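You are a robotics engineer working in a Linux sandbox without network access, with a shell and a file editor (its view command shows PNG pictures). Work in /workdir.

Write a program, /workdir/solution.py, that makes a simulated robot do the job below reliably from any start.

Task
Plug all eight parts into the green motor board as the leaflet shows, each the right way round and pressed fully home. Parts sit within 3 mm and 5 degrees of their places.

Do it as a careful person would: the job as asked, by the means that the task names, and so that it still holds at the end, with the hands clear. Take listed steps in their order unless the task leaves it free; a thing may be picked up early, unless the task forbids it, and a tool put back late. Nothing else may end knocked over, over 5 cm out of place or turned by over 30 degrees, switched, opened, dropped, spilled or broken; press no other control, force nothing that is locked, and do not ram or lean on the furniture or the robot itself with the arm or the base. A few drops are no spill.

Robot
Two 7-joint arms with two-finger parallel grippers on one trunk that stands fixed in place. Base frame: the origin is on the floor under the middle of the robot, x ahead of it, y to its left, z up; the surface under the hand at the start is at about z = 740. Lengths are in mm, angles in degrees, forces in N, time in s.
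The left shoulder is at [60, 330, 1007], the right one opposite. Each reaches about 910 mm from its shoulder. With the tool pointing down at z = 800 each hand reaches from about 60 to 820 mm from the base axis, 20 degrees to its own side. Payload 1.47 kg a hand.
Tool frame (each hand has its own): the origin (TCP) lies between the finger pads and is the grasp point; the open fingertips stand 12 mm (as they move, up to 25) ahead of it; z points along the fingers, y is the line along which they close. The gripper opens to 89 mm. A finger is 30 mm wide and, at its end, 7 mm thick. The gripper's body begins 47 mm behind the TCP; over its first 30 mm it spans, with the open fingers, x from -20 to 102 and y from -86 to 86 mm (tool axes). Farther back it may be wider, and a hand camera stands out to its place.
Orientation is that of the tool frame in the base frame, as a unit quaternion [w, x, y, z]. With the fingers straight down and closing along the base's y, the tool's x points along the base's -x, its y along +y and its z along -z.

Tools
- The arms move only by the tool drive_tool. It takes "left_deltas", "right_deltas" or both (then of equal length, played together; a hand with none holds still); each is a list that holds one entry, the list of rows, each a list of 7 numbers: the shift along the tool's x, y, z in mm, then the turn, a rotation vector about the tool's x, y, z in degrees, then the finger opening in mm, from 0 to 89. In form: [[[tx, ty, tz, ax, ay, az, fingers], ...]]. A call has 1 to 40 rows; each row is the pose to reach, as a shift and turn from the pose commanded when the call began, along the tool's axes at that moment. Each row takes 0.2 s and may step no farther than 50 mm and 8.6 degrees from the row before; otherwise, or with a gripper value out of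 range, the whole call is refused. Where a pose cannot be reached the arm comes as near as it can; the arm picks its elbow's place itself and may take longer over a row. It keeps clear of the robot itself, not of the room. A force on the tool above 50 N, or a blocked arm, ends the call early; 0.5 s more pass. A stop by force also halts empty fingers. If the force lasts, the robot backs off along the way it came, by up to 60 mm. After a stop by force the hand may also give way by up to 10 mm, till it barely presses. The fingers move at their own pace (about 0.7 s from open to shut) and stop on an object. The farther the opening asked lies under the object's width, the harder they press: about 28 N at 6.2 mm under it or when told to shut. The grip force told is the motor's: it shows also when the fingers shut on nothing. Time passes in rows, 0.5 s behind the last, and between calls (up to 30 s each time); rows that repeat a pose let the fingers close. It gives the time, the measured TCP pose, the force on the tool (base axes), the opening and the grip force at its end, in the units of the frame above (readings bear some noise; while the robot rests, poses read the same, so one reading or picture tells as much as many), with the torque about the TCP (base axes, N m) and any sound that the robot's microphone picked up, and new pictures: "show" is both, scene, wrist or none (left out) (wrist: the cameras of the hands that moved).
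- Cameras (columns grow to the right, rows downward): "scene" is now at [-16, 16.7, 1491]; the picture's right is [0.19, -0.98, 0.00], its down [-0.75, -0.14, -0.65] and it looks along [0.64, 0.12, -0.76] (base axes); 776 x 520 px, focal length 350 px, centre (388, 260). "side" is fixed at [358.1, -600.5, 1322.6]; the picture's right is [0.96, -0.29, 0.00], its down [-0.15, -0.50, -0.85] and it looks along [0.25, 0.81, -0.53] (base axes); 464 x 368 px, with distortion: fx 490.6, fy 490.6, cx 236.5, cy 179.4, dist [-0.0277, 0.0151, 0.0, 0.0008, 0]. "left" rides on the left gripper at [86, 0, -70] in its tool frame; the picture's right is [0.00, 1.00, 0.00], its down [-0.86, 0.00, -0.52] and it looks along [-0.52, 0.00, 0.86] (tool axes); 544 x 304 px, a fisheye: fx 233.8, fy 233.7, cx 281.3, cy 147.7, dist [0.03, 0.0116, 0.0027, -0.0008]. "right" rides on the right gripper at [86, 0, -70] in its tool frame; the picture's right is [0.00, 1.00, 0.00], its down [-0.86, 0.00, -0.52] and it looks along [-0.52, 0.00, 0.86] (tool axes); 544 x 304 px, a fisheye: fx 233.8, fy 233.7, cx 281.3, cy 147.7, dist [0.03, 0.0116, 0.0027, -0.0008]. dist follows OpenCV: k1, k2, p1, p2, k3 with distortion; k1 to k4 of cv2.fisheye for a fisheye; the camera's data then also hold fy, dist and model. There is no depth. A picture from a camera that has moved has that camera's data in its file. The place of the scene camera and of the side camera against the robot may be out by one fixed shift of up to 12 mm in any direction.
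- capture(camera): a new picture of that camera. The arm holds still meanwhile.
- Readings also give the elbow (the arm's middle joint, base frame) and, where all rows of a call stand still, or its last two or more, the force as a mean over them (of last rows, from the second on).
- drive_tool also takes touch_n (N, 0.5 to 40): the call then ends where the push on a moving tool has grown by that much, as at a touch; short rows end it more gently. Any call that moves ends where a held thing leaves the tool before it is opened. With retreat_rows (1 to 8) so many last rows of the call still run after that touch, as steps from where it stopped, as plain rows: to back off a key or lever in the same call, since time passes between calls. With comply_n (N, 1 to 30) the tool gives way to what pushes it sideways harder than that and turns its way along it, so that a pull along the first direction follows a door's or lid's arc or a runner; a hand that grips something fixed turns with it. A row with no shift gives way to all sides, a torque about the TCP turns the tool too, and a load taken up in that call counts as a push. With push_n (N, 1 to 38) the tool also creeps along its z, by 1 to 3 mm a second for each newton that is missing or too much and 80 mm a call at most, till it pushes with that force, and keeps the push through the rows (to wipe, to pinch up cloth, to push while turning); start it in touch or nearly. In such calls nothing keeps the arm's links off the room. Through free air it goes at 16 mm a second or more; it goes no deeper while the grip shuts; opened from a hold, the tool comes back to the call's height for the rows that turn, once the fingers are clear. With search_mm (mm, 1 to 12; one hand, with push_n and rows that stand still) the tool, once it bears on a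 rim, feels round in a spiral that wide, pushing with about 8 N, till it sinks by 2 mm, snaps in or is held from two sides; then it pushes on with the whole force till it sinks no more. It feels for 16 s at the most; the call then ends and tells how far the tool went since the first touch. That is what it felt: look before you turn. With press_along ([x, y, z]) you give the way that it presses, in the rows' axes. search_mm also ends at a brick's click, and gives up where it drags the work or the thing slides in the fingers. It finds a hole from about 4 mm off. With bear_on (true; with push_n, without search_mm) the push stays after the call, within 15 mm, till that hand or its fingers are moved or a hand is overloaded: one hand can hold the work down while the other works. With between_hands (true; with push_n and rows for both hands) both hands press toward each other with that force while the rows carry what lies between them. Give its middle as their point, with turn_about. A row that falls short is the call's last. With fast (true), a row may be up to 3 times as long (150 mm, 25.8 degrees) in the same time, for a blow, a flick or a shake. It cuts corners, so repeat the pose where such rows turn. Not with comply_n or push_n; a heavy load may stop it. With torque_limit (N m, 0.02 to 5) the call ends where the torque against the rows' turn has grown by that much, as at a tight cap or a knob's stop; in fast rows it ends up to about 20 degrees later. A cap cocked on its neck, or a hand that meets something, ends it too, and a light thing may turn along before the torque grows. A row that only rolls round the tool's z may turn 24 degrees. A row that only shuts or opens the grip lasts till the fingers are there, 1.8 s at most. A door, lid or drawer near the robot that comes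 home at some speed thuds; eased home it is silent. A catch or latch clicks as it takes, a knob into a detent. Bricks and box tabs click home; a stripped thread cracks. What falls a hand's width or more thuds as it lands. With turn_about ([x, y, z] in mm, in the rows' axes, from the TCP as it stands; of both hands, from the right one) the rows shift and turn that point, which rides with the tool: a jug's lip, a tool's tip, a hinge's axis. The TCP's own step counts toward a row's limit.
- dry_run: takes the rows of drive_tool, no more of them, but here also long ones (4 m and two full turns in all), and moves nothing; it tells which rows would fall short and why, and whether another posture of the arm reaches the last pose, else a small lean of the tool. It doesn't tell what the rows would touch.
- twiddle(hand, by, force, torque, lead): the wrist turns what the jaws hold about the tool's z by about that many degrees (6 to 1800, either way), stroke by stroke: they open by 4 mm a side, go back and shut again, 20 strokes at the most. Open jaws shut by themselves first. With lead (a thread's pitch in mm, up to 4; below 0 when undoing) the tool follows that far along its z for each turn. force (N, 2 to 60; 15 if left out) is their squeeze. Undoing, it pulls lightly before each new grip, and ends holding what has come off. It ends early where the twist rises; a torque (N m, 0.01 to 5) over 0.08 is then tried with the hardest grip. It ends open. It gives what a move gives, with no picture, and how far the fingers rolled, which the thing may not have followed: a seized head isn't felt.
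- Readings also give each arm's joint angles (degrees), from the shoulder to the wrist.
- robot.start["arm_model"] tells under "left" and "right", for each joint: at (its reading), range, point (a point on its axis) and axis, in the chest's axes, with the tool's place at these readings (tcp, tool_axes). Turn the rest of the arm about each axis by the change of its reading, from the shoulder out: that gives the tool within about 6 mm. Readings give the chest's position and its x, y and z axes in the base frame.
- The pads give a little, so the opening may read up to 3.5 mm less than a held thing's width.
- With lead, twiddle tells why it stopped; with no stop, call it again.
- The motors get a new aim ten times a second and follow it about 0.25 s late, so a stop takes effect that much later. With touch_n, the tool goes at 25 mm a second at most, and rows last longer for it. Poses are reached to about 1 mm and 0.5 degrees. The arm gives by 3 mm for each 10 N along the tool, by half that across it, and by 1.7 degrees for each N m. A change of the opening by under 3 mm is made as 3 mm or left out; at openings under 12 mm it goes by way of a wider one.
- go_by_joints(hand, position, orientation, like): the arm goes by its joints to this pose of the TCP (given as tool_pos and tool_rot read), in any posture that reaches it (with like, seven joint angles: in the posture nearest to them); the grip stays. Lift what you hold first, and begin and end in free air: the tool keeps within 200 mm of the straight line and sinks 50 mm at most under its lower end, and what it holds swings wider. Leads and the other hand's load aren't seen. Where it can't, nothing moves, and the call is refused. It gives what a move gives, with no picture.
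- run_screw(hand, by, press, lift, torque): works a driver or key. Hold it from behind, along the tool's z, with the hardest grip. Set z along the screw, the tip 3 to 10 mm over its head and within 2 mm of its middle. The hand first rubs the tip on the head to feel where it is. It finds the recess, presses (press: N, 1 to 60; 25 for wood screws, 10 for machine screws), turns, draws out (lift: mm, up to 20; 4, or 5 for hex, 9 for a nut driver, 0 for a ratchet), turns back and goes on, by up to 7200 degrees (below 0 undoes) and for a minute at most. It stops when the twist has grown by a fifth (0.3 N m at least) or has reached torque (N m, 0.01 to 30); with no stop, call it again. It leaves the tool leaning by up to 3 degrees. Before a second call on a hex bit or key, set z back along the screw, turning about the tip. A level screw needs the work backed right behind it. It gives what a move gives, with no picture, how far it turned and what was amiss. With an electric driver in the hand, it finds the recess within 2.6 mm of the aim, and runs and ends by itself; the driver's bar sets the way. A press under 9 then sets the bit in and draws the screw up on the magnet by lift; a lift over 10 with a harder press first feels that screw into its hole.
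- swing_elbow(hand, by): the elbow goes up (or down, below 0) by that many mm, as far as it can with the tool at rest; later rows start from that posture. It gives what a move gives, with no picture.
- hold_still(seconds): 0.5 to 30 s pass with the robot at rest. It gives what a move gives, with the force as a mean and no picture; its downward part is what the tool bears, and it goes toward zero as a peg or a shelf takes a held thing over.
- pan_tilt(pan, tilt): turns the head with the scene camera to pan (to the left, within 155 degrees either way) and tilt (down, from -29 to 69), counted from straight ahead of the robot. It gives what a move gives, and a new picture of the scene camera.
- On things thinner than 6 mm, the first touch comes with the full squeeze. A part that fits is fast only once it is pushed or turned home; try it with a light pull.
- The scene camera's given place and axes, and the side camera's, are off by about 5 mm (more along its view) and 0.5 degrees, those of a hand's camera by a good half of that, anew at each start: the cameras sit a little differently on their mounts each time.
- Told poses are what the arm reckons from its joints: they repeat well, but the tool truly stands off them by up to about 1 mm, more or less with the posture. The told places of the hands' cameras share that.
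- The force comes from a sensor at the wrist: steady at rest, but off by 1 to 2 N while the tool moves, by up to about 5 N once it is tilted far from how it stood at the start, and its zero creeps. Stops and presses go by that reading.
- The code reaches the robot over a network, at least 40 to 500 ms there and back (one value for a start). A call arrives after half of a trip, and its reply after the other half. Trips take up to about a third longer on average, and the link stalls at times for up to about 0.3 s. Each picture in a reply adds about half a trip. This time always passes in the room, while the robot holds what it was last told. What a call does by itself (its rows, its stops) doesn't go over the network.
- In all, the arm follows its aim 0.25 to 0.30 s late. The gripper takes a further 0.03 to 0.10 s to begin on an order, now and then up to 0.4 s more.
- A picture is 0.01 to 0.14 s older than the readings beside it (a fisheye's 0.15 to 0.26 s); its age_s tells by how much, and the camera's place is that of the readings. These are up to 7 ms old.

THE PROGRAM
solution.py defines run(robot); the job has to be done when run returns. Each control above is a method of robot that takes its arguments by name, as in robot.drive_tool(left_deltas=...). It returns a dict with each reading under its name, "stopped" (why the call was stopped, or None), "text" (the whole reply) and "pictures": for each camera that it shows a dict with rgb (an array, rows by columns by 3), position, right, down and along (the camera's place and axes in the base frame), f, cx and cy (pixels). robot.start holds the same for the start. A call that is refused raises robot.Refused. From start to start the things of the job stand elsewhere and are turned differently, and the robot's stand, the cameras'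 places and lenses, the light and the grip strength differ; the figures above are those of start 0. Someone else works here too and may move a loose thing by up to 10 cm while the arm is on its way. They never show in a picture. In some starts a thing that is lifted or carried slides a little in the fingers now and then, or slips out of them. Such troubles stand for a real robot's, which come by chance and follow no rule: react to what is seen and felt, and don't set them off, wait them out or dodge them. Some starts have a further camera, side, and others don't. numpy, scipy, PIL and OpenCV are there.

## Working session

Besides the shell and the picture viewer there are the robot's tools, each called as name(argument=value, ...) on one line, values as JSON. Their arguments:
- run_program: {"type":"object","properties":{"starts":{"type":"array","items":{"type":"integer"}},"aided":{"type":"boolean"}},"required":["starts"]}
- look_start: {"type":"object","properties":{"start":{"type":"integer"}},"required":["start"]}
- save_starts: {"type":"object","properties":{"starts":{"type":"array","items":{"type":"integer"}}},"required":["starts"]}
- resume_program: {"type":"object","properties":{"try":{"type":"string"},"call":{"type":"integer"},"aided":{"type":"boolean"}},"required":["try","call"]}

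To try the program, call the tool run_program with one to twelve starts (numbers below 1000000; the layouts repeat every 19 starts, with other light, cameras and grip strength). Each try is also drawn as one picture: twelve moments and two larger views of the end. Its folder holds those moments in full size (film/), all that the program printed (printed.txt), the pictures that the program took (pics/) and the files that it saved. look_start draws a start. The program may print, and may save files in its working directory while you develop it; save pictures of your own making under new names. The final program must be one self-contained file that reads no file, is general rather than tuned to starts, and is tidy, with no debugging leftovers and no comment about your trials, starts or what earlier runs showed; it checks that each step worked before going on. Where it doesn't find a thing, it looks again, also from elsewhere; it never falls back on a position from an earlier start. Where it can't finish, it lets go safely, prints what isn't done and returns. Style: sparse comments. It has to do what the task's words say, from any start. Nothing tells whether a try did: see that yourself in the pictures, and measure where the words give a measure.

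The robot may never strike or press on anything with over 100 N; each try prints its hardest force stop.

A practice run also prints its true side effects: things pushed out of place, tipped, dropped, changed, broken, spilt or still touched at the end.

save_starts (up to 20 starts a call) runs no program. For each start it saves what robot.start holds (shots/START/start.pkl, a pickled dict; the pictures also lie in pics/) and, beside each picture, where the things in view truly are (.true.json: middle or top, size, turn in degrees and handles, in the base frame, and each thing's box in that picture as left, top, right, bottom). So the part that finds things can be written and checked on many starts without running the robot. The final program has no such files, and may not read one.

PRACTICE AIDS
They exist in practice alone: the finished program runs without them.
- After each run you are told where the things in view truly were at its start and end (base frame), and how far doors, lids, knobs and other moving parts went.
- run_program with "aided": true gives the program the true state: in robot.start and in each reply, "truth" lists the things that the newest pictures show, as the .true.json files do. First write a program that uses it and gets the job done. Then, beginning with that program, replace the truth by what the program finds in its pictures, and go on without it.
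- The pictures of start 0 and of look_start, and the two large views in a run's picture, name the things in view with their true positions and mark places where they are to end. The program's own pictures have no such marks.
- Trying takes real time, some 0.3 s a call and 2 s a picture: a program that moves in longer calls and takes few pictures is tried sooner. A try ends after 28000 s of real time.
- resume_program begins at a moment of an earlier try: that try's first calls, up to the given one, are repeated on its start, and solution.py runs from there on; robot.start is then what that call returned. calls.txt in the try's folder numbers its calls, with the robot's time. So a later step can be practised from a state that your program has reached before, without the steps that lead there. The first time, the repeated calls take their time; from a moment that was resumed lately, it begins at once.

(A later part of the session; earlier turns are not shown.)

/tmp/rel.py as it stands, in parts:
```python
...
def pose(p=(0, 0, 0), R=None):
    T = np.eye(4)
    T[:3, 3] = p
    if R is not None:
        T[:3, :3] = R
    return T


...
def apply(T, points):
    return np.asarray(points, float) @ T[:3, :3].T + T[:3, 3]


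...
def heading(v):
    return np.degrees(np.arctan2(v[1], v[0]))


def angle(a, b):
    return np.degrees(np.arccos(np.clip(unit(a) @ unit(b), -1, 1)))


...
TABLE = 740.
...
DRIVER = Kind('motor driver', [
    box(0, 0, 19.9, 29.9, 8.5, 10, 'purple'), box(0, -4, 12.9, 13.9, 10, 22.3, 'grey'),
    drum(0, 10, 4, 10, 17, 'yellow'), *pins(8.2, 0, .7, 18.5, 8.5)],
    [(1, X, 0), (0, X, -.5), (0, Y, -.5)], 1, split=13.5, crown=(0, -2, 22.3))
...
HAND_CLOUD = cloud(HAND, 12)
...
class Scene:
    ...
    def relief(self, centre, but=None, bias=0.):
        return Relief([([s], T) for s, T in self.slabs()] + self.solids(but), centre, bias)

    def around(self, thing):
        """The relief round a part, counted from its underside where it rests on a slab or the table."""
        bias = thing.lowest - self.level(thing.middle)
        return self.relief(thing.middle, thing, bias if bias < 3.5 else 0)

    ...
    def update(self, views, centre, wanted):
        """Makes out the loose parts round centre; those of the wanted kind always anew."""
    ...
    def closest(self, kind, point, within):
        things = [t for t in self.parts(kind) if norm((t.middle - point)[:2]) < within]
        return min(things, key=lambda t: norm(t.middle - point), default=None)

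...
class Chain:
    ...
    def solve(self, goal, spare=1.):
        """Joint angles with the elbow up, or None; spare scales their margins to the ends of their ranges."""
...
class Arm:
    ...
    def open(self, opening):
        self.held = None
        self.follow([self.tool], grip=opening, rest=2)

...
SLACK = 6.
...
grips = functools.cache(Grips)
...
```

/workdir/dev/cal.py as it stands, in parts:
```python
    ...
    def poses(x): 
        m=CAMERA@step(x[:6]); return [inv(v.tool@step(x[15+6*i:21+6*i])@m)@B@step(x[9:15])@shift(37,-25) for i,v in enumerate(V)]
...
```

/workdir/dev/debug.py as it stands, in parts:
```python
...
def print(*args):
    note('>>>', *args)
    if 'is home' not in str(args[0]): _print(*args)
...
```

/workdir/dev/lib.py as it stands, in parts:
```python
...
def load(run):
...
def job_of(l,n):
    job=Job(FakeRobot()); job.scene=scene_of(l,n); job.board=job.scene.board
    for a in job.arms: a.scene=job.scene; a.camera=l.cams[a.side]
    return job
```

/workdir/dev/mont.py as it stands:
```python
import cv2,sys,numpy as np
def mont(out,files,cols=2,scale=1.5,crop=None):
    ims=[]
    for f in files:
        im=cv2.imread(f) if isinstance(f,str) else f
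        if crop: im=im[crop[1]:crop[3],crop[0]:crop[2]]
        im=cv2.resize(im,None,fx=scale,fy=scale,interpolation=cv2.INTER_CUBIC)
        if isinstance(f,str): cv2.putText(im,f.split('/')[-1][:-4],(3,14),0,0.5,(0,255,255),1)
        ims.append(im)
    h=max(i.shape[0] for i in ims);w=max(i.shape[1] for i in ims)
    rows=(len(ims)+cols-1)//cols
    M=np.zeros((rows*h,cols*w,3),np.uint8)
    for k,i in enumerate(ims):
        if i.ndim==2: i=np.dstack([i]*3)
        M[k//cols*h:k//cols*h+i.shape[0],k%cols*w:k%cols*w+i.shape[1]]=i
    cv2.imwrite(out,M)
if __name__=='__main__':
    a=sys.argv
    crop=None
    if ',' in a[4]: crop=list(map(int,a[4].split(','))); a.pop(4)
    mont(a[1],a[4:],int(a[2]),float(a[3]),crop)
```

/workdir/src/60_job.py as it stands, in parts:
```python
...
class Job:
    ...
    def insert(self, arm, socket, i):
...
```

```bash
cd /workdir; cat src/00_head.py src/15_models.py; cat dev/debug.py dev/mk.sh
```

```text
"""Plugs the eight parts into the motor board in the leaflet's order.

Lengths are in mm and angles in degrees; poses are 4 x 4 matrices.
"""
import collections
import functools
import itertools
import operator

import cv2
import numpy as np
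from scipy.spatial import ConvexHull
from scipy.spatial.transform import Rotation

X, Y, Z = np.eye(3)
inv = np.linalg.inv
first = operator.itemgetter(0)


def note(*args):
    pass


class Trouble(Exception):
    """A step didn't work."""


# ---------------------------------------------------------------- geometry

def pose(p=(0, 0, 0), R=None):
    T = np.eye(4)
    T[:3, 3] = p
    if R is not None:
        T[:3, :3] = R
    return T


def shift(x=0., y=0., z=0.):
    return pose((x, y, z))


def turn(axis, degrees):
    return pose(R=cv2.Rodrigues(np.radians(degrees) * np.asarray(axis, float))[0])


def step(d):
    """The pose for a shift d[:3] and a rotation vector d[3:]."""
    return pose(d[:3], cv2.Rodrigues(np.radians(d[3:6]))[0])


def unstep(T):
    return np.r_[T[:3, 3], Rotation.from_matrix(T[:3, :3]).as_rotvec(degrees=True)]


def apply(T, points):
    return np.asarray(points, float) @ T[:3, :3].T + T[:3, 3]


def norm(v):
    return np.linalg.norm(v, axis=-1)


def unit(v):
    return v / (norm(v)[..., None] + 1e-12)


def wrap(a):
    return (a + 180) % 360 - 180


def heading(v):
    return np.degrees(np.arctan2(v[1], v[0]))


def angle(a, b):
    return np.degrees(np.arccos(np.clip(unit(a) @ unit(b), -1, 1)))


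def gap(A, B):
    """Distance and angle between two poses."""
    d = unstep(inv(A) @ B)
    return norm(d[:3]), norm(d[3:])


def close(A, B, distance, degrees=np.inf):
    far, turned = gap(A, B)
    return far < distance and turned < degrees


def blend(A, B, t):
    return A @ step(t * unstep(inv(A) @ B))


def raised(T, dz):
    return shift(z=dz) @ T


def aim(p, azimuth, lean=0.):
    """A tool pose with its camera side toward azimuth, and raised by lean."""
    return pose(p) @ turn(Z, azimuth) @ turn(Y, -lean) @ turn(X, 180)



# ---------------------------------------------------------------- the things

TABLE = 740.
HEADER, PIN = 8.4, 6.


def resting_poses(prisms, centre, order):
    """The ways a part can lie on the level z = 0, with its centre over the origin."""
    planes = ConvexHull(np.concatenate([p.corners for p in prisms])).equations
    found, poses = [], []
    for *n, offset in sorted(planes.tolist(), key=lambda e: e[2]):
        n = np.array(n)
        high = -offset - n @ centre
        twin = (np.r_[norm(n[:2]), 0, n[2]], n, n * (-1, -1, 1))[order]
        topples = (planes @ np.r_[centre + high * n, 1]).max() > 1e-6
        if not topples and all(min(angle(n, m), angle(twin, m)) > 15 for m in found):
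            found += [n, twin]
            poses.append(shift(z=high) @ turn(unit(np.cross(n, -Z) + 1e-9 * X), angle(n, -Z)) @ pose(-centre))
    return poses


class Kind:
    """A kind of part; its frame lies at the middle of its foot, turned as on the board.

    handles: (prism, closing axis, merit)
    order: its symmetry about z (0 if round)
    seat: the foot's height over the board when home
    travel: how far it goes in, of which lead goes freely
    split: the height at which two hands share it
    thrust: the push that a grip passes on without slipping
    crown: where the fingertips press it, open by straddle
    """

    def __init__(self, name, prisms, handles, order=2, seat=HEADER - PIN, travel=PIN, split=13., lead=0.,
                 thrust=26., crown=None, straddle=0.):
        self.name, self.prisms, self.order, self.thrust = name, prisms, order, thrust
        self.seat, self.travel, self.split, self.lead, self.straddle = seat, travel, split, lead, straddle
        self.handles = [(prisms[h] if isinstance(h, int) else h, axis, merit) for h, axis, merit in handles]
        self.spins = [turn(Z, a) for a in range(0, 360, (20, 360, 180)[order])]
        self.colours = list(dict.fromkeys(p.colour for p in prisms))
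        self.shape = Shape([p for p in prisms if not p.thin])
        self.crown = np.array(crown or (0, 0, max(p.z1 for p in prisms)), float)
        self.middle = np.average([(p.lo + p.hi) / 2 for p in prisms], 0, [(p.hi - p.lo).prod() for p in prisms])
        self.rests = resting_poses(prisms, self.middle, order)
        self.cloud = cloud(prisms, 1.5)
        self.radius = norm(self.cloud - self.middle).max()


def pins(x, y, w, d, high=PIN):
    return [box(k * x, k * y, w, d, 0, high, 'pin', True) for k in (-1, 1)]


CPU = Kind('processor module', [
    box(0, 0, 47.8, 23.8, 8.5, 10, 'blue'), box(-18.5, 0, 12.8, 11.9, 10, 20.4, 'grey'),
    box(6, 0, 20, 15, 10, 12.4, 'grey'), *pins(0, 10.2, 39, .7, 8.5)],
    [(0, Y, 0), (0, X, -.2), (1, Y, 0), (1, X, 0)], 1, split=12.5, crown=(3, 0, 9), straddle=19.)
DRIVER = Kind('motor driver', [
    box(0, 0, 19.9, 29.9, 8.5, 10, 'purple'), box(0, -4, 12.9, 13.9, 10, 22.3, 'grey'),
    drum(0, 10, 4, 10, 17, 'yellow'), *pins(8.2, 0, .7, 18.5, 8.5)],
    [(1, X, 0), (0, X, -.5), (0, Y, -.5)], 1, split=13.5, crown=(0, -2, 22.3))
RELAY = Kind('relay', [
    box(0, 0, 21.6, 17.6, 7.6, 29.3, 'orange'), box(0, 0, 22, 18, 6, 7.6, 'pin'),
    box(0, 0, 21.6, 17.6, 5.9, 6, 'orange', True), *pins(7, 0, .7, 11)], [(0, X, 0), (0, Y, 0)], split=18.)
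FUSE = Kind('fuse', [
    box(0, 0, 4.8, 18.4, 6, 19, 'red'), box(0, 0, 5.6, 18.8, 19, 20.5, 'red'),
    box(0, -4.6, .8, 5.2, 0, 6, 'pin'), box(0, 4.6, .8, 5.2, 0, 6, 'pin')],
    [(box(0, 0, 4.8, 18.4, 6, 20.5), Y, 0), (box(0, 0, 4.8, 18.4, 6, 20.5), X, -.9),
     (box(0, 0, .8, 14, 0, 20.5), Z, -1)], split=12.8, crown=(0, 0, 19.3))
PLUG = Kind('terminal plug', [
    box(0, 0, 14.8, 21.8, 6.1, 20.5, 'green'), box(0, 0, 2.6, 18, 20.4, 20.5, 'grey', True), *pins(4, 0, .7, 16)],
    [(0, X, 0), (0, Y, 0)], split=12.8)
KNOB = Kind('speed knob', [drum(0, 0, 9.1, 0, 16), drum(0, 0, 6.8, 16, 16.6, 'grey')],
            [(box(0, 0, 4, 18, 0, 16), Y, 0)], 0, seat=8.4, travel=10., split=7.5, lead=10., thrust=17.)


class Socket:
    """A part's place on the board, with the size of its printed outline and what takes the part."""

    def __init__(self, kind, x, y, outline, fittings):
        self.kind, self.outline, self.pose = kind, outline, shift(x, y, kind.seat)
        self.fittings = [p.moved(x, y, 0) for p in fittings]
        self.part = [p.moved(x, y, kind.seat) for p in kind.prisms if not p.thin]


def headers(x, y, w, d):
    return [box(k * x, k * y, w, d, 0, HEADER) for k in (-1, 1)]


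# In the leaflet's order.
SOCKETS = [Socket(CPU, -46, -24, (51.6, 27.6), headers(0, 10.2, 42.4, 4.05)),
           *(Socket(DRIVER, x, 25, (23.6, 33.6), headers(8.2, 0, 4.05, 22.1)) for x in (-58, -16, 26)),
           Socket(RELAY, 42, -24, (25.6, 21.6), headers(7, 0, 4.05, 14.5)),
           Socket(FUSE, 73, -24, (9.6, 22.6), [box(0, 0, 4.05, 17.1, 0, HEADER)]),
           Socket(PLUG, 66, 25, (18.6, 25.6), headers(4, 0, 4.05, 19.6)),
           Socket(KNOB, 6, -24, (21.6, 21.6), [box(0, 0, 12, 12, 0, 8), drum(0, 0, 3, 8, 18.4, 'grey')])]


def printed_lines():
    rows = []
    for socket, k in itertools.product(SOCKETS, (-.5, .5)):
        (x, y), (w, d) = socket.pose[:2, 3], socket.outline
        rows += [(x + k * w, y + t, 0, *Y) for t in np.arange(2 - d / 2, d / 2 - 1.9, 1.5)]
        rows += [(x + t, y + k * d, 0, *X) for t in np.arange(2 - w / 2, w / 2 - 1.9, 1.5)]
    return np.hsplit(np.array(rows), 2)


def tip_reach(opening):
    """How far the fingertips stand ahead of the TCP."""
    return np.sqrt(55 ** 2 - ((opening - 17) / 2) ** 2) - 29.3


def fingers(opening, short=.8):
    t, w = tip_reach(opening), opening / 2
    return [p for k in (-1, 1) for p in (
        box(0, k * (w + 3.5), 30, 7, t - 40, t - short), box(0, k * (w + 9.5), 17, 5, t - 40, t - 5),
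        box(0, k * (w + 12), 30, 22, t - 75, t - 38))]


PALM = box(0, 0, 42, 110, -90, -47)
HAND = [box(0, 0, 46, 150, -100, -47), box(62, 0, 90, 60, -110, -47), drum(0, 0, 50, -200, -90)]
HAND_CLOUD = cloud(HAND, 12)


def in_sight(view, points, others=(), margin=.6):
    """Which of these points (base frame) neither the gripper nor the (prisms, pose) pairs hide."""
    eye, ok = view.eye[:3, 3], view.shows(view.pixels(points))
    for prisms, T in [(fingers(view.opening) + [PALM], view.tool), *others]:
        back = inv(T)
        ok[ok] = ~hidden(prisms, apply(back, points[ok]), apply(back, eye), margin)
    return ok


import pickle, time, traceback
np.set_printoptions(precision=1, suppress=True, linewidth=200)
_LOG, _job, _notes = [], [], open('notes.txt', 'w')
_print = print
def _fmt(a):
    if isinstance(a, (float, np.floating)): return '%.2f' % a
    if isinstance(a, (tuple, list)): return '(' + ' '.join(map(_fmt, a)) + ')'
    return str(a)
def note(*args):
    _notes.write('%3d %3d ' % (_calls[0], len(_LOG)) + ' '.join(map(_fmt, args)) + '\n'); _notes.flush()
    if args[0] in ('seat', 'press') and not args[2]: _print(*map(_fmt, args))
def print(*args):
    note('>>>', *args)
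    if 'is home' not in str(args[0]): _print(*args)
_calls = [0]
_read = Arm.read
def read(self, reply):
    if reply is not self.robot.start: _calls[0] += 1
    if reply.get('stopped') and 'as much as was asked' not in reply['stopped']: note('STOP', reply['stopped'][:160])
    for line in reply['text'].split('\n'):
        if 'sound' in line or 'heard' in line: note('SOUND', line[:150])
    _read(self, reply)
Arm.read = read
_look = Arm.look
def look(self):
    v = _look(self)
    sc = self.scene
    _LOG.append(dict(side=self.side, data=v.data, tool=v.tool, opening=v.opening, truth=self.reply.get('truth'), call=_calls[0],
                     held=self.held and (self.held.kind.name, self.held.pose.copy()), board=sc.board.pose, tray=sc.tray.pose,
                     filled=[SOCKETS.index(s) for s in sc.board.filled], loose=[(t.kind.name, t.pose) for t in sc.loose]))
    if self.held and self.reply.get('truth'):
        k = self.held.kind; c = apply(v.tool @ self.held.pose, (0, 0, max(p.z1 for p in k.prisms) / 2))
        t = [t for t in self.reply['truth'] if t['name'] == k.name]
        if t:
            t = min(t, key=lambda t: norm(c - t['centre']))
            note('    true-in-hand', v.tool[:3, :3].T @ (t['centre'] - c), 'tilt', t['tilt'], round(angle((v.tool @ self.held.pose)[:3, 2], Z)))
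    return v
Arm.look = look
_moves = open('moves.txt', 'w')
_follow = Arm.follow
def follow(self, path, *a, **k):
    before = self.tool
    try: return _follow(self, path, *a, **k)
    finally:
        _moves.write('%3d %s %s want %s off %s F %s q %s open %.1f | %s\n' % (
            _calls[0], self.side[0], {x: y for x, y in k.items() if x != 'press_along'}, unstep(inv(before) @ path[-1]), unstep(inv(path[-1]) @ self.tool),
            self.force, self.joints.round().astype(int), self.opening, ' '.join(self.reply['text'].split('clock')[0].split())[:300])); _moves.flush()
Arm.follow = follow
_jump = Arm.jump
def jump(self, goal):
    note('jump', self.side, goal[:3, 3], self.joints.round()); _jump(self, goal)
Arm.jump = jump
_init = Job.__init__
def init(self, robot): _init(self, robot); _job.append(self)
Job.__init__ = init
_run = run
def run(robot):
    t0 = time.process_time()
    try: _run(robot)
    except Exception: _print(traceback.format_exc()[-900:]); note(traceback.format_exc())
    j = _job[0]
    _print('filled', len(j.board.filled), 'calls', _calls[0], 'pics', len(_LOG), 'cpu', round(time.process_time() - t0))
    for e in _LOG: e['data'] = dict(e['data'], rgb=cv2.imencode('.webp', np.ascontiguousarray(e['data']['rgb']), [cv2.IMWRITE_WEBP_QUALITY, 101])[1])
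    pickle.dump(dict(log=_LOG, cams={a.side: (a.camera.error, a.camera.white) for a in j.arms},
                     leaflet=j.scene.leaflet), open('log.pkl', 'wb'))
KINDS = [CPU, DRIVER, RELAY, FUSE, PLUG, KNOB]
#!/bin/bash
# debug build: sources + hooks
cd /workdir; cat src/*.py dev/debug.py "$@" > solution.py; python3 -m py_compile solution.py
```

```bash
cd /workdir; export OMP_NUM_THREADS=1 OPENBLAS_NUM_THREADS=1; cat > dev/t.py <<'E'
import sys; sys.path.insert(0,'/workdir/dev')
from lib import *
l=load('034_start78'); print(l.n, l.leaflet)
for n in range(50,60):
    e=l.log[n-1]; print(n,e['side'],e['tool'][:3,3],[(k,T[:3,3]) for k,T in e['loose'] if 'driver' in k])
E
python3 dev/t.py; grep -n -m30 -E "plans|examine|Trying" runs/034_start78/notes.txt | tail -22
```

```text
105 733.1071841595563
50 left [593.4 107.3 809.1] []
51 left [620.8  61.7 954.7] []
52 left [668.1 191.2 809.4] []
53 left [683.8 200.2 814. ] []
54 left [672.1 213.  809.2] []
55 right [560.1 -70.8 954.5] []
56 left [620.2  61.  954.9] []
57 left [683.  184.6 815.7] []
58 left [679.3 196.8 814.4] []
59 left [687.1 205.9 815.5] []
103:161  32 plans ((1.40 left insert) (0.85 left set_down) (0.04 right insert) (0.95 right set_down))
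104:167  35 examine left motor driver ([654.4  23.9 764.7] 0.08 0.61)
105:167  35 plans ((1.50 left insert) (0.95 left set_down))
149:224  42 plans ((1.39 left insert) (0.85 left set_down) (0.67 right insert) (0.95 right set_down))
150:230  45 examine left motor driver ([648.6 -85.7 764.2] 0.13 0.67)
151:230  45 plans ((1.39 left insert) (0.85 left set_down))
158:240  47 >>> Trying again: the motor driver slipped out.
159:248  50 examine left motor driver None
160:256  54 examine left motor driver ([710.3 194.6 747.8] 105.54 0.55)
161:256  54 plans ((-inf left insert) (-inf left set_down) (-inf right insert) (-inf right set_down))
162:256  54 >>> Trying again: there is no grip for the motor driver.
164:271  59 examine left motor driver ([710.4 194.4 748.3] 105.68 0.61)
165:271  59 plans ((-inf left insert) (-inf left set_down) (-inf right insert) (-inf right set_down))
166:271  59 >>> Trying again: there is no grip for the motor driver.
168:284  63 examine left motor driver ([710.4 194.6 748.2] 105.69 0.62)
169:284  63 plans ((-inf left insert) (-inf left set_down) (-inf right insert) (-inf right set_down))
170:284  63 >>> Trying again: there is no grip for the motor driver.
172:297  67 examine left motor driver ([710.2 194.6 748. ] 105.61 0.57)
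173:297  67 plans ((-inf left insert) (-inf left set_down) (-inf right insert) (-inf right set_down))
174:297  67 >>> Trying again: there is no grip for the motor driver.
176:310  71 examine left motor driver ([710.2 194.5 748.2] 105.52 0.59)
177:310  71 plans ((-inf left insert) (-inf left set_down) (-inf right insert) (-inf right set_down))
```

```bash
cd /workdir; export OMP_NUM_THREADS=1 OPENBLAS_NUM_THREADS=1; cat > dev/t.py <<'E'
import sys; sys.path.insert(0,'/workdir/dev')
from lib import *
l=load('034_start78')
job=job_of(l,55); sc=job.scene
views=[l[n] for n in (52,53,54)]
sc.update(views,np.array([710,195,748.]),DRIVER)
t=sc.closest(DRIVER,np.array([710,195,748.]),70); print(t.pose, t.middle, sc.board.pose, sc.tray.pose)
G=grips(DRIVER); relief=sc.around(t); arm=job.arms[0]
for rows in G.families:
    tools=t.pose@G.poses[rows]
    a=angle(tools[0,:3,2],-Z)
    if a>50: continue
    room=relief.room(tools,G.width[rows[0]]+SLACK)
    tool=tools[np.argmax(room+G.merit[rows])]
    hand=apply(tool,HAND_CLOUD)
    print(round(a), 'w',round(G.width[rows[0]],1),'room',room.max(),'merit',round((room+G.merit[rows]).max(),2),'hd',round(heading(tool[:,0])),'z',tool[:3,2],'low',round(hand[:,2].min()),'clear',round(sc.leaflet-(hand[:,0]-.5*np.clip(hand[:,2]-TABLE-20,0,250)).max()),'ik',arm.chain.solve(tool) is not None, arm.chain.solve(tool,.4) is not None)
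cv2.imwrite('v/a.png',np.vstack([cv2.resize(l[n].rgb[...,::-1],None,fx=1.6,fy=1.6) for n in (52,54)]))
E
python3 dev/t.py
```

```text
[[  0.16  -0.79   0.59 701.39]
 [ -0.21  -0.61  -0.76 204.16]
 [  0.96  -0.    -0.27 751.46]
 [  0.     0.     0.     1.  ]] [710.27 194.58 747.84] [[ -0.67   0.74  -0.   587.22]
 [ -0.74  -0.67   0.   227.99]
 [  0.     0.     1.   756.9 ]
 [  0.     0.     0.     1.  ]] [[ -0.05   1.    -0.   594.94]
 [ -1.    -0.05  -0.   -29.23]
 [ -0.     0.     1.   751.54]
 [  0.     0.     0.     1.  ]]
46 w 29.9 room 0.0 merit 1.14 hd -52 z [-0.44  0.57 -0.7 ] low 726 clear -93 ik False False
36 w 29.9 room 0.0 merit 1.09 hd -52 z [-0.35  0.46 -0.81] low 747 clear -78 ik False False
26 w 29.9 room 0.0 merit 1.14 hd -52 z [-0.26  0.34 -0.9 ] low 765 clear -74 ik False False
16 w 29.9 room 0.0 merit 1.24 hd -52 z [-0.16  0.21 -0.96] low 787 clear -61 ik False True
6 w 29.9 room 0.0 merit 1.23 hd -52 z [-0.06  0.08 -1.  ] low 808 clear -45 ik True True
4 w 29.9 room 0.0 merit 1.23 hd -52 z [ 0.05 -0.06 -1.  ] low 817 clear -28 ik True True
14 w 29.9 room 0.0 merit 1.3 hd -52 z [ 0.15 -0.2  -0.97] low 811 clear -10 ik True True
24 w 29.9 room 0.0 merit 1.36 hd -52 z [ 0.25 -0.33 -0.91] low 804 clear 0 ik True True
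34 w 29.9 room 0.0 merit 1.38 hd -52 z [ 0.35 -0.45 -0.82] low 796 clear 6 ik True True
44 w 29.9 room 0.0 merit 1.36 hd -52 z [ 0.43 -0.55 -0.71] low 788 clear 12 ik True True
46 w 29.9 room 0.0 merit 1.14 hd 128 z [-0.44  0.57 -0.7 ] low 786 clear -61 ik False False
36 w 29.9 room 0.0 merit 1.09 hd 128 z [-0.35  0.46 -0.81] low 796 clear -48 ik False False
26 w 29.9 room 0.0 merit 1.14 hd 128 z [-0.26  0.34 -0.9 ] low 801 clear -45 ik False False
16 w 29.9 room 0.0 merit 1.24 hd 128 z [-0.16  0.21 -0.96] low 809 clear -36 ik False True
6 w 29.9 room 0.0 merit 1.23 hd 128 z [-0.06  0.08 -1.  ] low 816 clear -26 ik True True
4 w 29.9 room 0.0 merit 1.23 hd 128 z [ 0.05 -0.06 -1.  ] low 811 clear -16 ik True True
14 w 29.9 room 0.0 merit 1.3 hd 128 z [ 0.15 -0.2  -0.97] low 790 clear -6 ik True True
24 w 29.9 room 0.0 merit 1.36 hd 128 z [ 0.25 -0.33 -0.91] low 769 clear 0 ik True True
34 w 29.9 room 0.0 merit 1.38 hd 128 z [ 0.35 -0.45 -0.82] low 749 clear 6 ik True True
44 w 29.9 room 0.0 merit 1.36 hd 128 z [ 0.43 -0.55 -0.71] low 729 clear 12 ik True True
```

View /workdir/v/a.png

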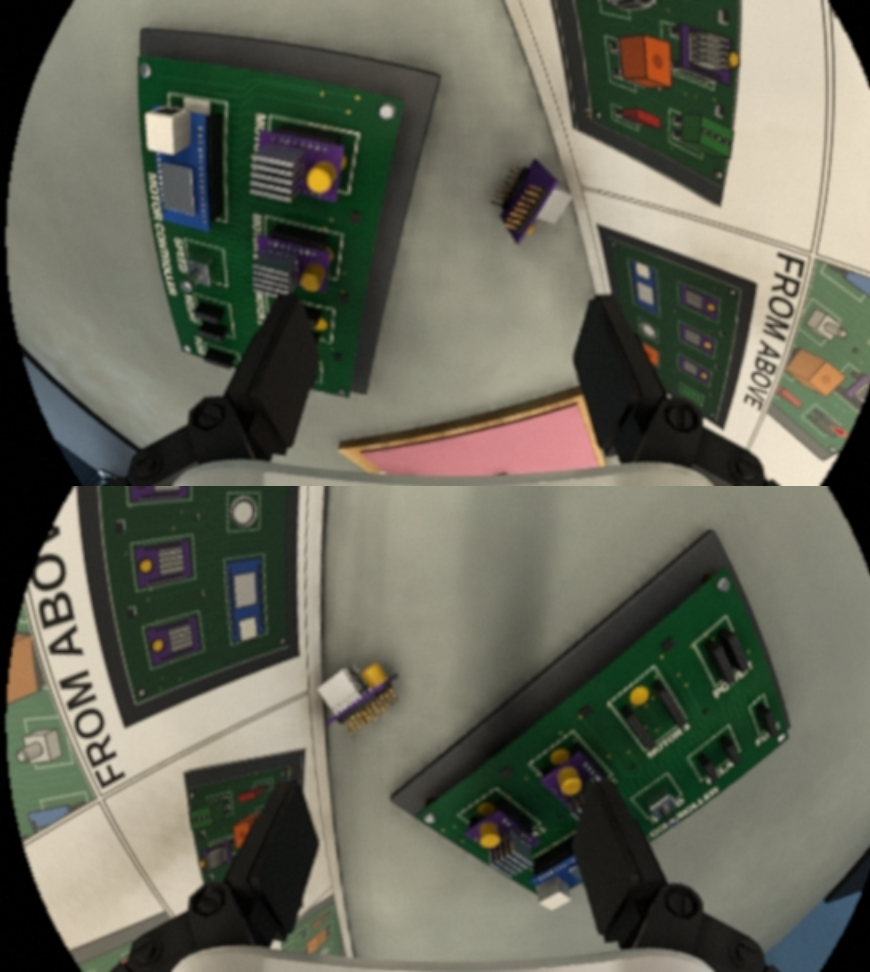

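```bash
cd /workdir; export OMP_NUM_THREADS=1 OPENBLAS_NUM_THREADS=1; python3 - <<'E'
import json,glob
for f in sorted(glob.glob('shots/*/pics/*scene*.true.json'))[:20]:
    d=json.load(open(f)); 
    ts=d if isinstance(d,list) else d.get('things',d)
    for t in ts:
        if 'leaf' in t['name']: print(f.split('/')[1],{k:v for k,v in t.items() if k!='box'})
E
cat src/10_solid.py | sed -n 1,102p; sed -n 1,60p src/35_search.py
```

```text
13 {'name': 'controller leaflet', 'centre': [874.0, 187.0, 873.0], 'size': [420.0, 193.0, 265.0], 'yaw': -86.0, 'tilt': 0, 'foot_top_z': [740.0, 1005.0]}
14 {'name': 'controller leaflet', 'centre': [854.0, 55.0, 873.0], 'size': [420.0, 193.0, 265.0], 'yaw': -94.0, 'tilt': 0, 'foot_top_z': [740.0, 1005.0]}

# ---------------------------------------------------------------- solids

class Prism:
    """An upright convex block. Thin ones are drawn, but hide nothing."""

    def __init__(self, outline, z0, z1, colour, thin=False):
        self.outline, self.z0, self.z1 = np.array(outline, float), z0, z1
        self.colour, self.thin = colour, thin
        along = unit(np.roll(self.outline, -1, 0) - self.outline)
        sides = np.c_[along[:, 1], -along[:, 0], np.zeros(len(along))]
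        self.normals = np.r_[sides, [Z, -Z]]
        self.offsets = np.r_[(sides[:, :2] * self.outline).sum(1), z1, -z0]
        self.corners = np.array([[x, y, z] for z in (z0, z1) for x, y in self.outline])
        self.lo, self.hi = self.corners.min(0), self.corners.max(0)

    def moved(self, x, y, z):
        return Prism(self.outline + (x, y), self.z0 + z, self.z1 + z, self.colour, self.thin)

    def outside(self, points):
        """How far points lie outside (below 0: inside)."""
        return (points @ self.normals.T - self.offsets).max(-1)

    def hides(self, points, eye, margin):
        ray = eye - points
        rate = ray @ self.normals.T
        room = self.offsets + margin - points @ self.normals.T
        t = room / np.where(np.abs(rate) < 1e-9, 1e-9, rate)
        enter = np.where(rate < -1e-9, t, 0).max(1)
        leave = np.where(rate >= -1e-9, t, 1).min(1)
        return np.maximum(enter, 0) < np.minimum(leave, 1)

    def edges(self):
        """Ends, the two faces' normals, and each face's width across the edge."""
        n, high = len(self.outline), self.z1 - self.z0
        for i in range(n):
            a, b, side = self.outline[i], self.outline[(i + 1) % n], self.normals[i]
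            across = np.ptp(self.outline @ side[:2])
            yield np.r_[a, self.z1], np.r_[b, self.z1], side, Z, high, across
            yield np.r_[a, self.z0], np.r_[b, self.z0], side, -Z, high, across
            yield (np.r_[a, self.z0], np.r_[a, self.z1], side, self.normals[(i - 1) % n],
                   norm(b - a), norm(a - self.outline[i - 1]))


def cloud(prisms, pitch):
    """Points over the prisms' faces and edges."""
    points = []
    for p in prisms:
        axes = [np.linspace(a, b, int(np.ceil((b - a) / pitch)) + 1) for a, b in zip(p.lo, p.hi)]
        grid = np.stack(np.meshgrid(*axes), -1).reshape(-1, 3)
        depth = -p.outside(grid)
        points += [p.corners, grid[(depth > -1e-6) & (depth < pitch * .7)]]
    return np.concatenate(points)


def box(x, y, w, d, z0, z1, colour='black', thin=False):
    return Prism([(x + i * w / 2, y + j * d / 2) for i, j in ((-1, -1), (1, -1), (1, 1), (-1, 1))],
                 z0, z1, colour, thin)


def drum(x, y, r, z0, z1, colour='black', thin=False):
    a = np.arange(20) * np.pi / 10
    return Prism(np.c_[x + r * np.cos(a), y + r * np.sin(a)], z0, z1, colour, thin)


def hidden(prisms, points, eye, margin):
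    out = np.zeros(len(points), bool)
    for p in prisms:
        if not p.thin:
            out |= p.hides(points, eye, margin)
    return out


class Shape:
    """Prisms, sampled along their edges."""

    def __init__(self, prisms, pitch=1.):
        self.prisms = prisms
        rows = []
        for p in prisms:
            for a, b, n1, n2, w1, w2 in p.edges():
                length = norm(b - a)
                inset = .8 if len(p.outline) == 4 or a[2] != b[2] else .3
                if length > 2 * inset + .3:
                    n = max(1, round((length - 2 * inset) / pitch))
                    for t in inset + (np.arange(n) + .5) / n * (length - 2 * inset):
                        rows.append(np.r_[a + unit(b - a) * t, unit(b - a), n1, n2, w1, w2])
        rows = np.array(rows)
        self.at, self.along, self.n1, self.n2 = (rows[:, i:i + 3] for i in (0, 3, 6, 9))
        self.w1, self.w2 = rows[:, 12], rows[:, 13]

    def outline(self, eye):
        """Edge samples seen from eye, and how wide (in radians) the narrower face beside them looks."""
        ray = eye - self.at
        c1, c2 = (unit(ray) * self.n1).sum(1), (unit(ray) * self.n2).sum(1)
        rim = c1 * c2 < 0
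        crease = (c1 > 0) & (c2 > 0) & ((self.n1 * self.n2).sum(1) < .5)
        width = np.where(rim, np.inf, np.minimum(c1 * self.w1, c2 * self.w2) / norm(ray))
        i = np.flatnonzero(rim | crease)
        i = i[~hidden(self.prisms, self.at[i], eye, -.05)]
        return i, width[i]



# ---------------------------------------------------------------- finding things

REGION = box(510, 90, 860, 940, 0, 1000)


def find_slabs(view, slabs):
    """The likeliest poses of a slab that lies on a wider one, but for a half turn."""
    cell, yaws, scores, foot = 3., range(0, 180, 2), 0, TABLE - slabs[0].z0
    grid = np.dstack(np.meshgrid(*(np.arange(a, b, cell) for a, b in zip(REGION.lo[:2], REGION.hi[:2])), [foot]))
    patch = np.dstack([*(np.indices((91, 91))[::-1] - 45) * cell, np.zeros((91, 91))])
    wide, top = (np.float32([(np.abs(apply(turn(Z, -a), patch)) < (s.hi - s.lo) / 2).all(-1) for a in yaws])
                 for s in slabs)
    for slab, shapes in zip(slabs, (wide - top, top)):
        uv = view.pixels(grid + slab.z1 * Z)
        votes = sample(np.float32(view.masks[slab.colour] & view.clear), uv) * view.shows(uv)
        shares = np.array([cv2.filter2D(votes, -1, s / s.sum(), borderType=cv2.BORDER_CONSTANT) for s in shapes])
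        scores = scores + np.log(np.abs(shares) + .02)
    for _ in range(3):
        k, i, j = np.unravel_index(scores.argmax(), scores.shape)
        if scores[k, i, j] > -3.5:
            yield pose(grid[i, j]) @ turn(Z, yaws[k])
        scores[:, norm(grid - grid[i, j]) < 100] = -np.inf


class Thing:
    def __init__(self, kind, T, trust=1.):
        self.kind, self.pose, self.trust = kind, T, trust

    @property
    def middle(self):
        return apply(self.pose, self.kind.middle)

    @property
    def solid(self):
        return self.kind.prisms, self.pose

    @property
    def lowest(self):
        return apply(self.pose, self.kind.cloud)[:, 2].min()

    def distance(self, point):
        return min(p.outside(apply(inv(self.pose), point)) for p in self.kind.prisms)


class Evidence:
    """For each pixel and colour, how much it speaks for a thing that the scene doesn't account for."""
    PAD = 130

    def __init__(self, view, slabs, solids):
        self.view, self.ink = view, {name: i for i, name in enumerate(view.masks, 1)}
        self.known, self.layers = np.zeros_like(view.clear), {}
        labels = np.full(view.clear.shape, self.ink['grey'], np.uint8)
        for slab, T in slabs:
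            for z in (slab.z0, slab.z1):
                p = apply(inv(T), view.on_level(T[2, 3] + z))[..., :2]
                labels[((p > slab.lo[:2]) & (p < slab.hi[:2])).all(-1)] = self.ink[slab.colour]
        self.expect(labels)
        self.account(solids)
```

```bash
cd /workdir; export OMP_NUM_THREADS=1 OPENBLAS_NUM_THREADS=1; cat dev/sub.py; cat dev/x_slip.py; sed -n 250,260p runs/034_start78/calls.txt | cut -c1-160; cp -r src /tmp/src_034
```

```text
def sub(p,*pairs):
    p='/workdir/src/'+p; s=open(p).read()
    for a,b in pairs:
        if isinstance(a,tuple):
            i=s.index(a[0]); j=s.index(a[1],i) if a[1] else len(s); s=s[:i]+b+s[j:]
        else:
            assert a in s,(p,a); s=s.replace(a,b)
    open(p,'w').write(s)

def run(robot):
    job = restore(robot, '028_start65', 57)
    arm = job.arms[1]
    d = pickle.load(open('/workdir/runs/028_start65/log.pkl', 'rb'))['log'][56]
    arm.held, arm.width, arm.grip = Thing(DRIVER, d['held'][1]), 30., GRIP
    try:
        arm.follow(arm.route(aim((400, -210, TABLE + 90), heading(arm.tool[:, 0]))), pace=PACE)
    except Trouble as t:
        _print(t)
    _print(arm.tool[:3, 3], arm.reply['stopped'], arm.opening, arm.reply['right_grasp_force'])
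    r = robot.hold_still(seconds=2); _print(r.get('heard'))
250 532.2 s drive_tool
251 536.8 s drive_tool
252 537.8 s drive_tool
253 541.0 s drive_tool
254 542.0 s drive_tool
255 545.2 s drive_tool
256 546.2 s drive_tool
257 575.2 s drive_tool
258 576.8 s drive_tool
259 580.3 s drive_tool
260 584.0 s go_by_joints
```

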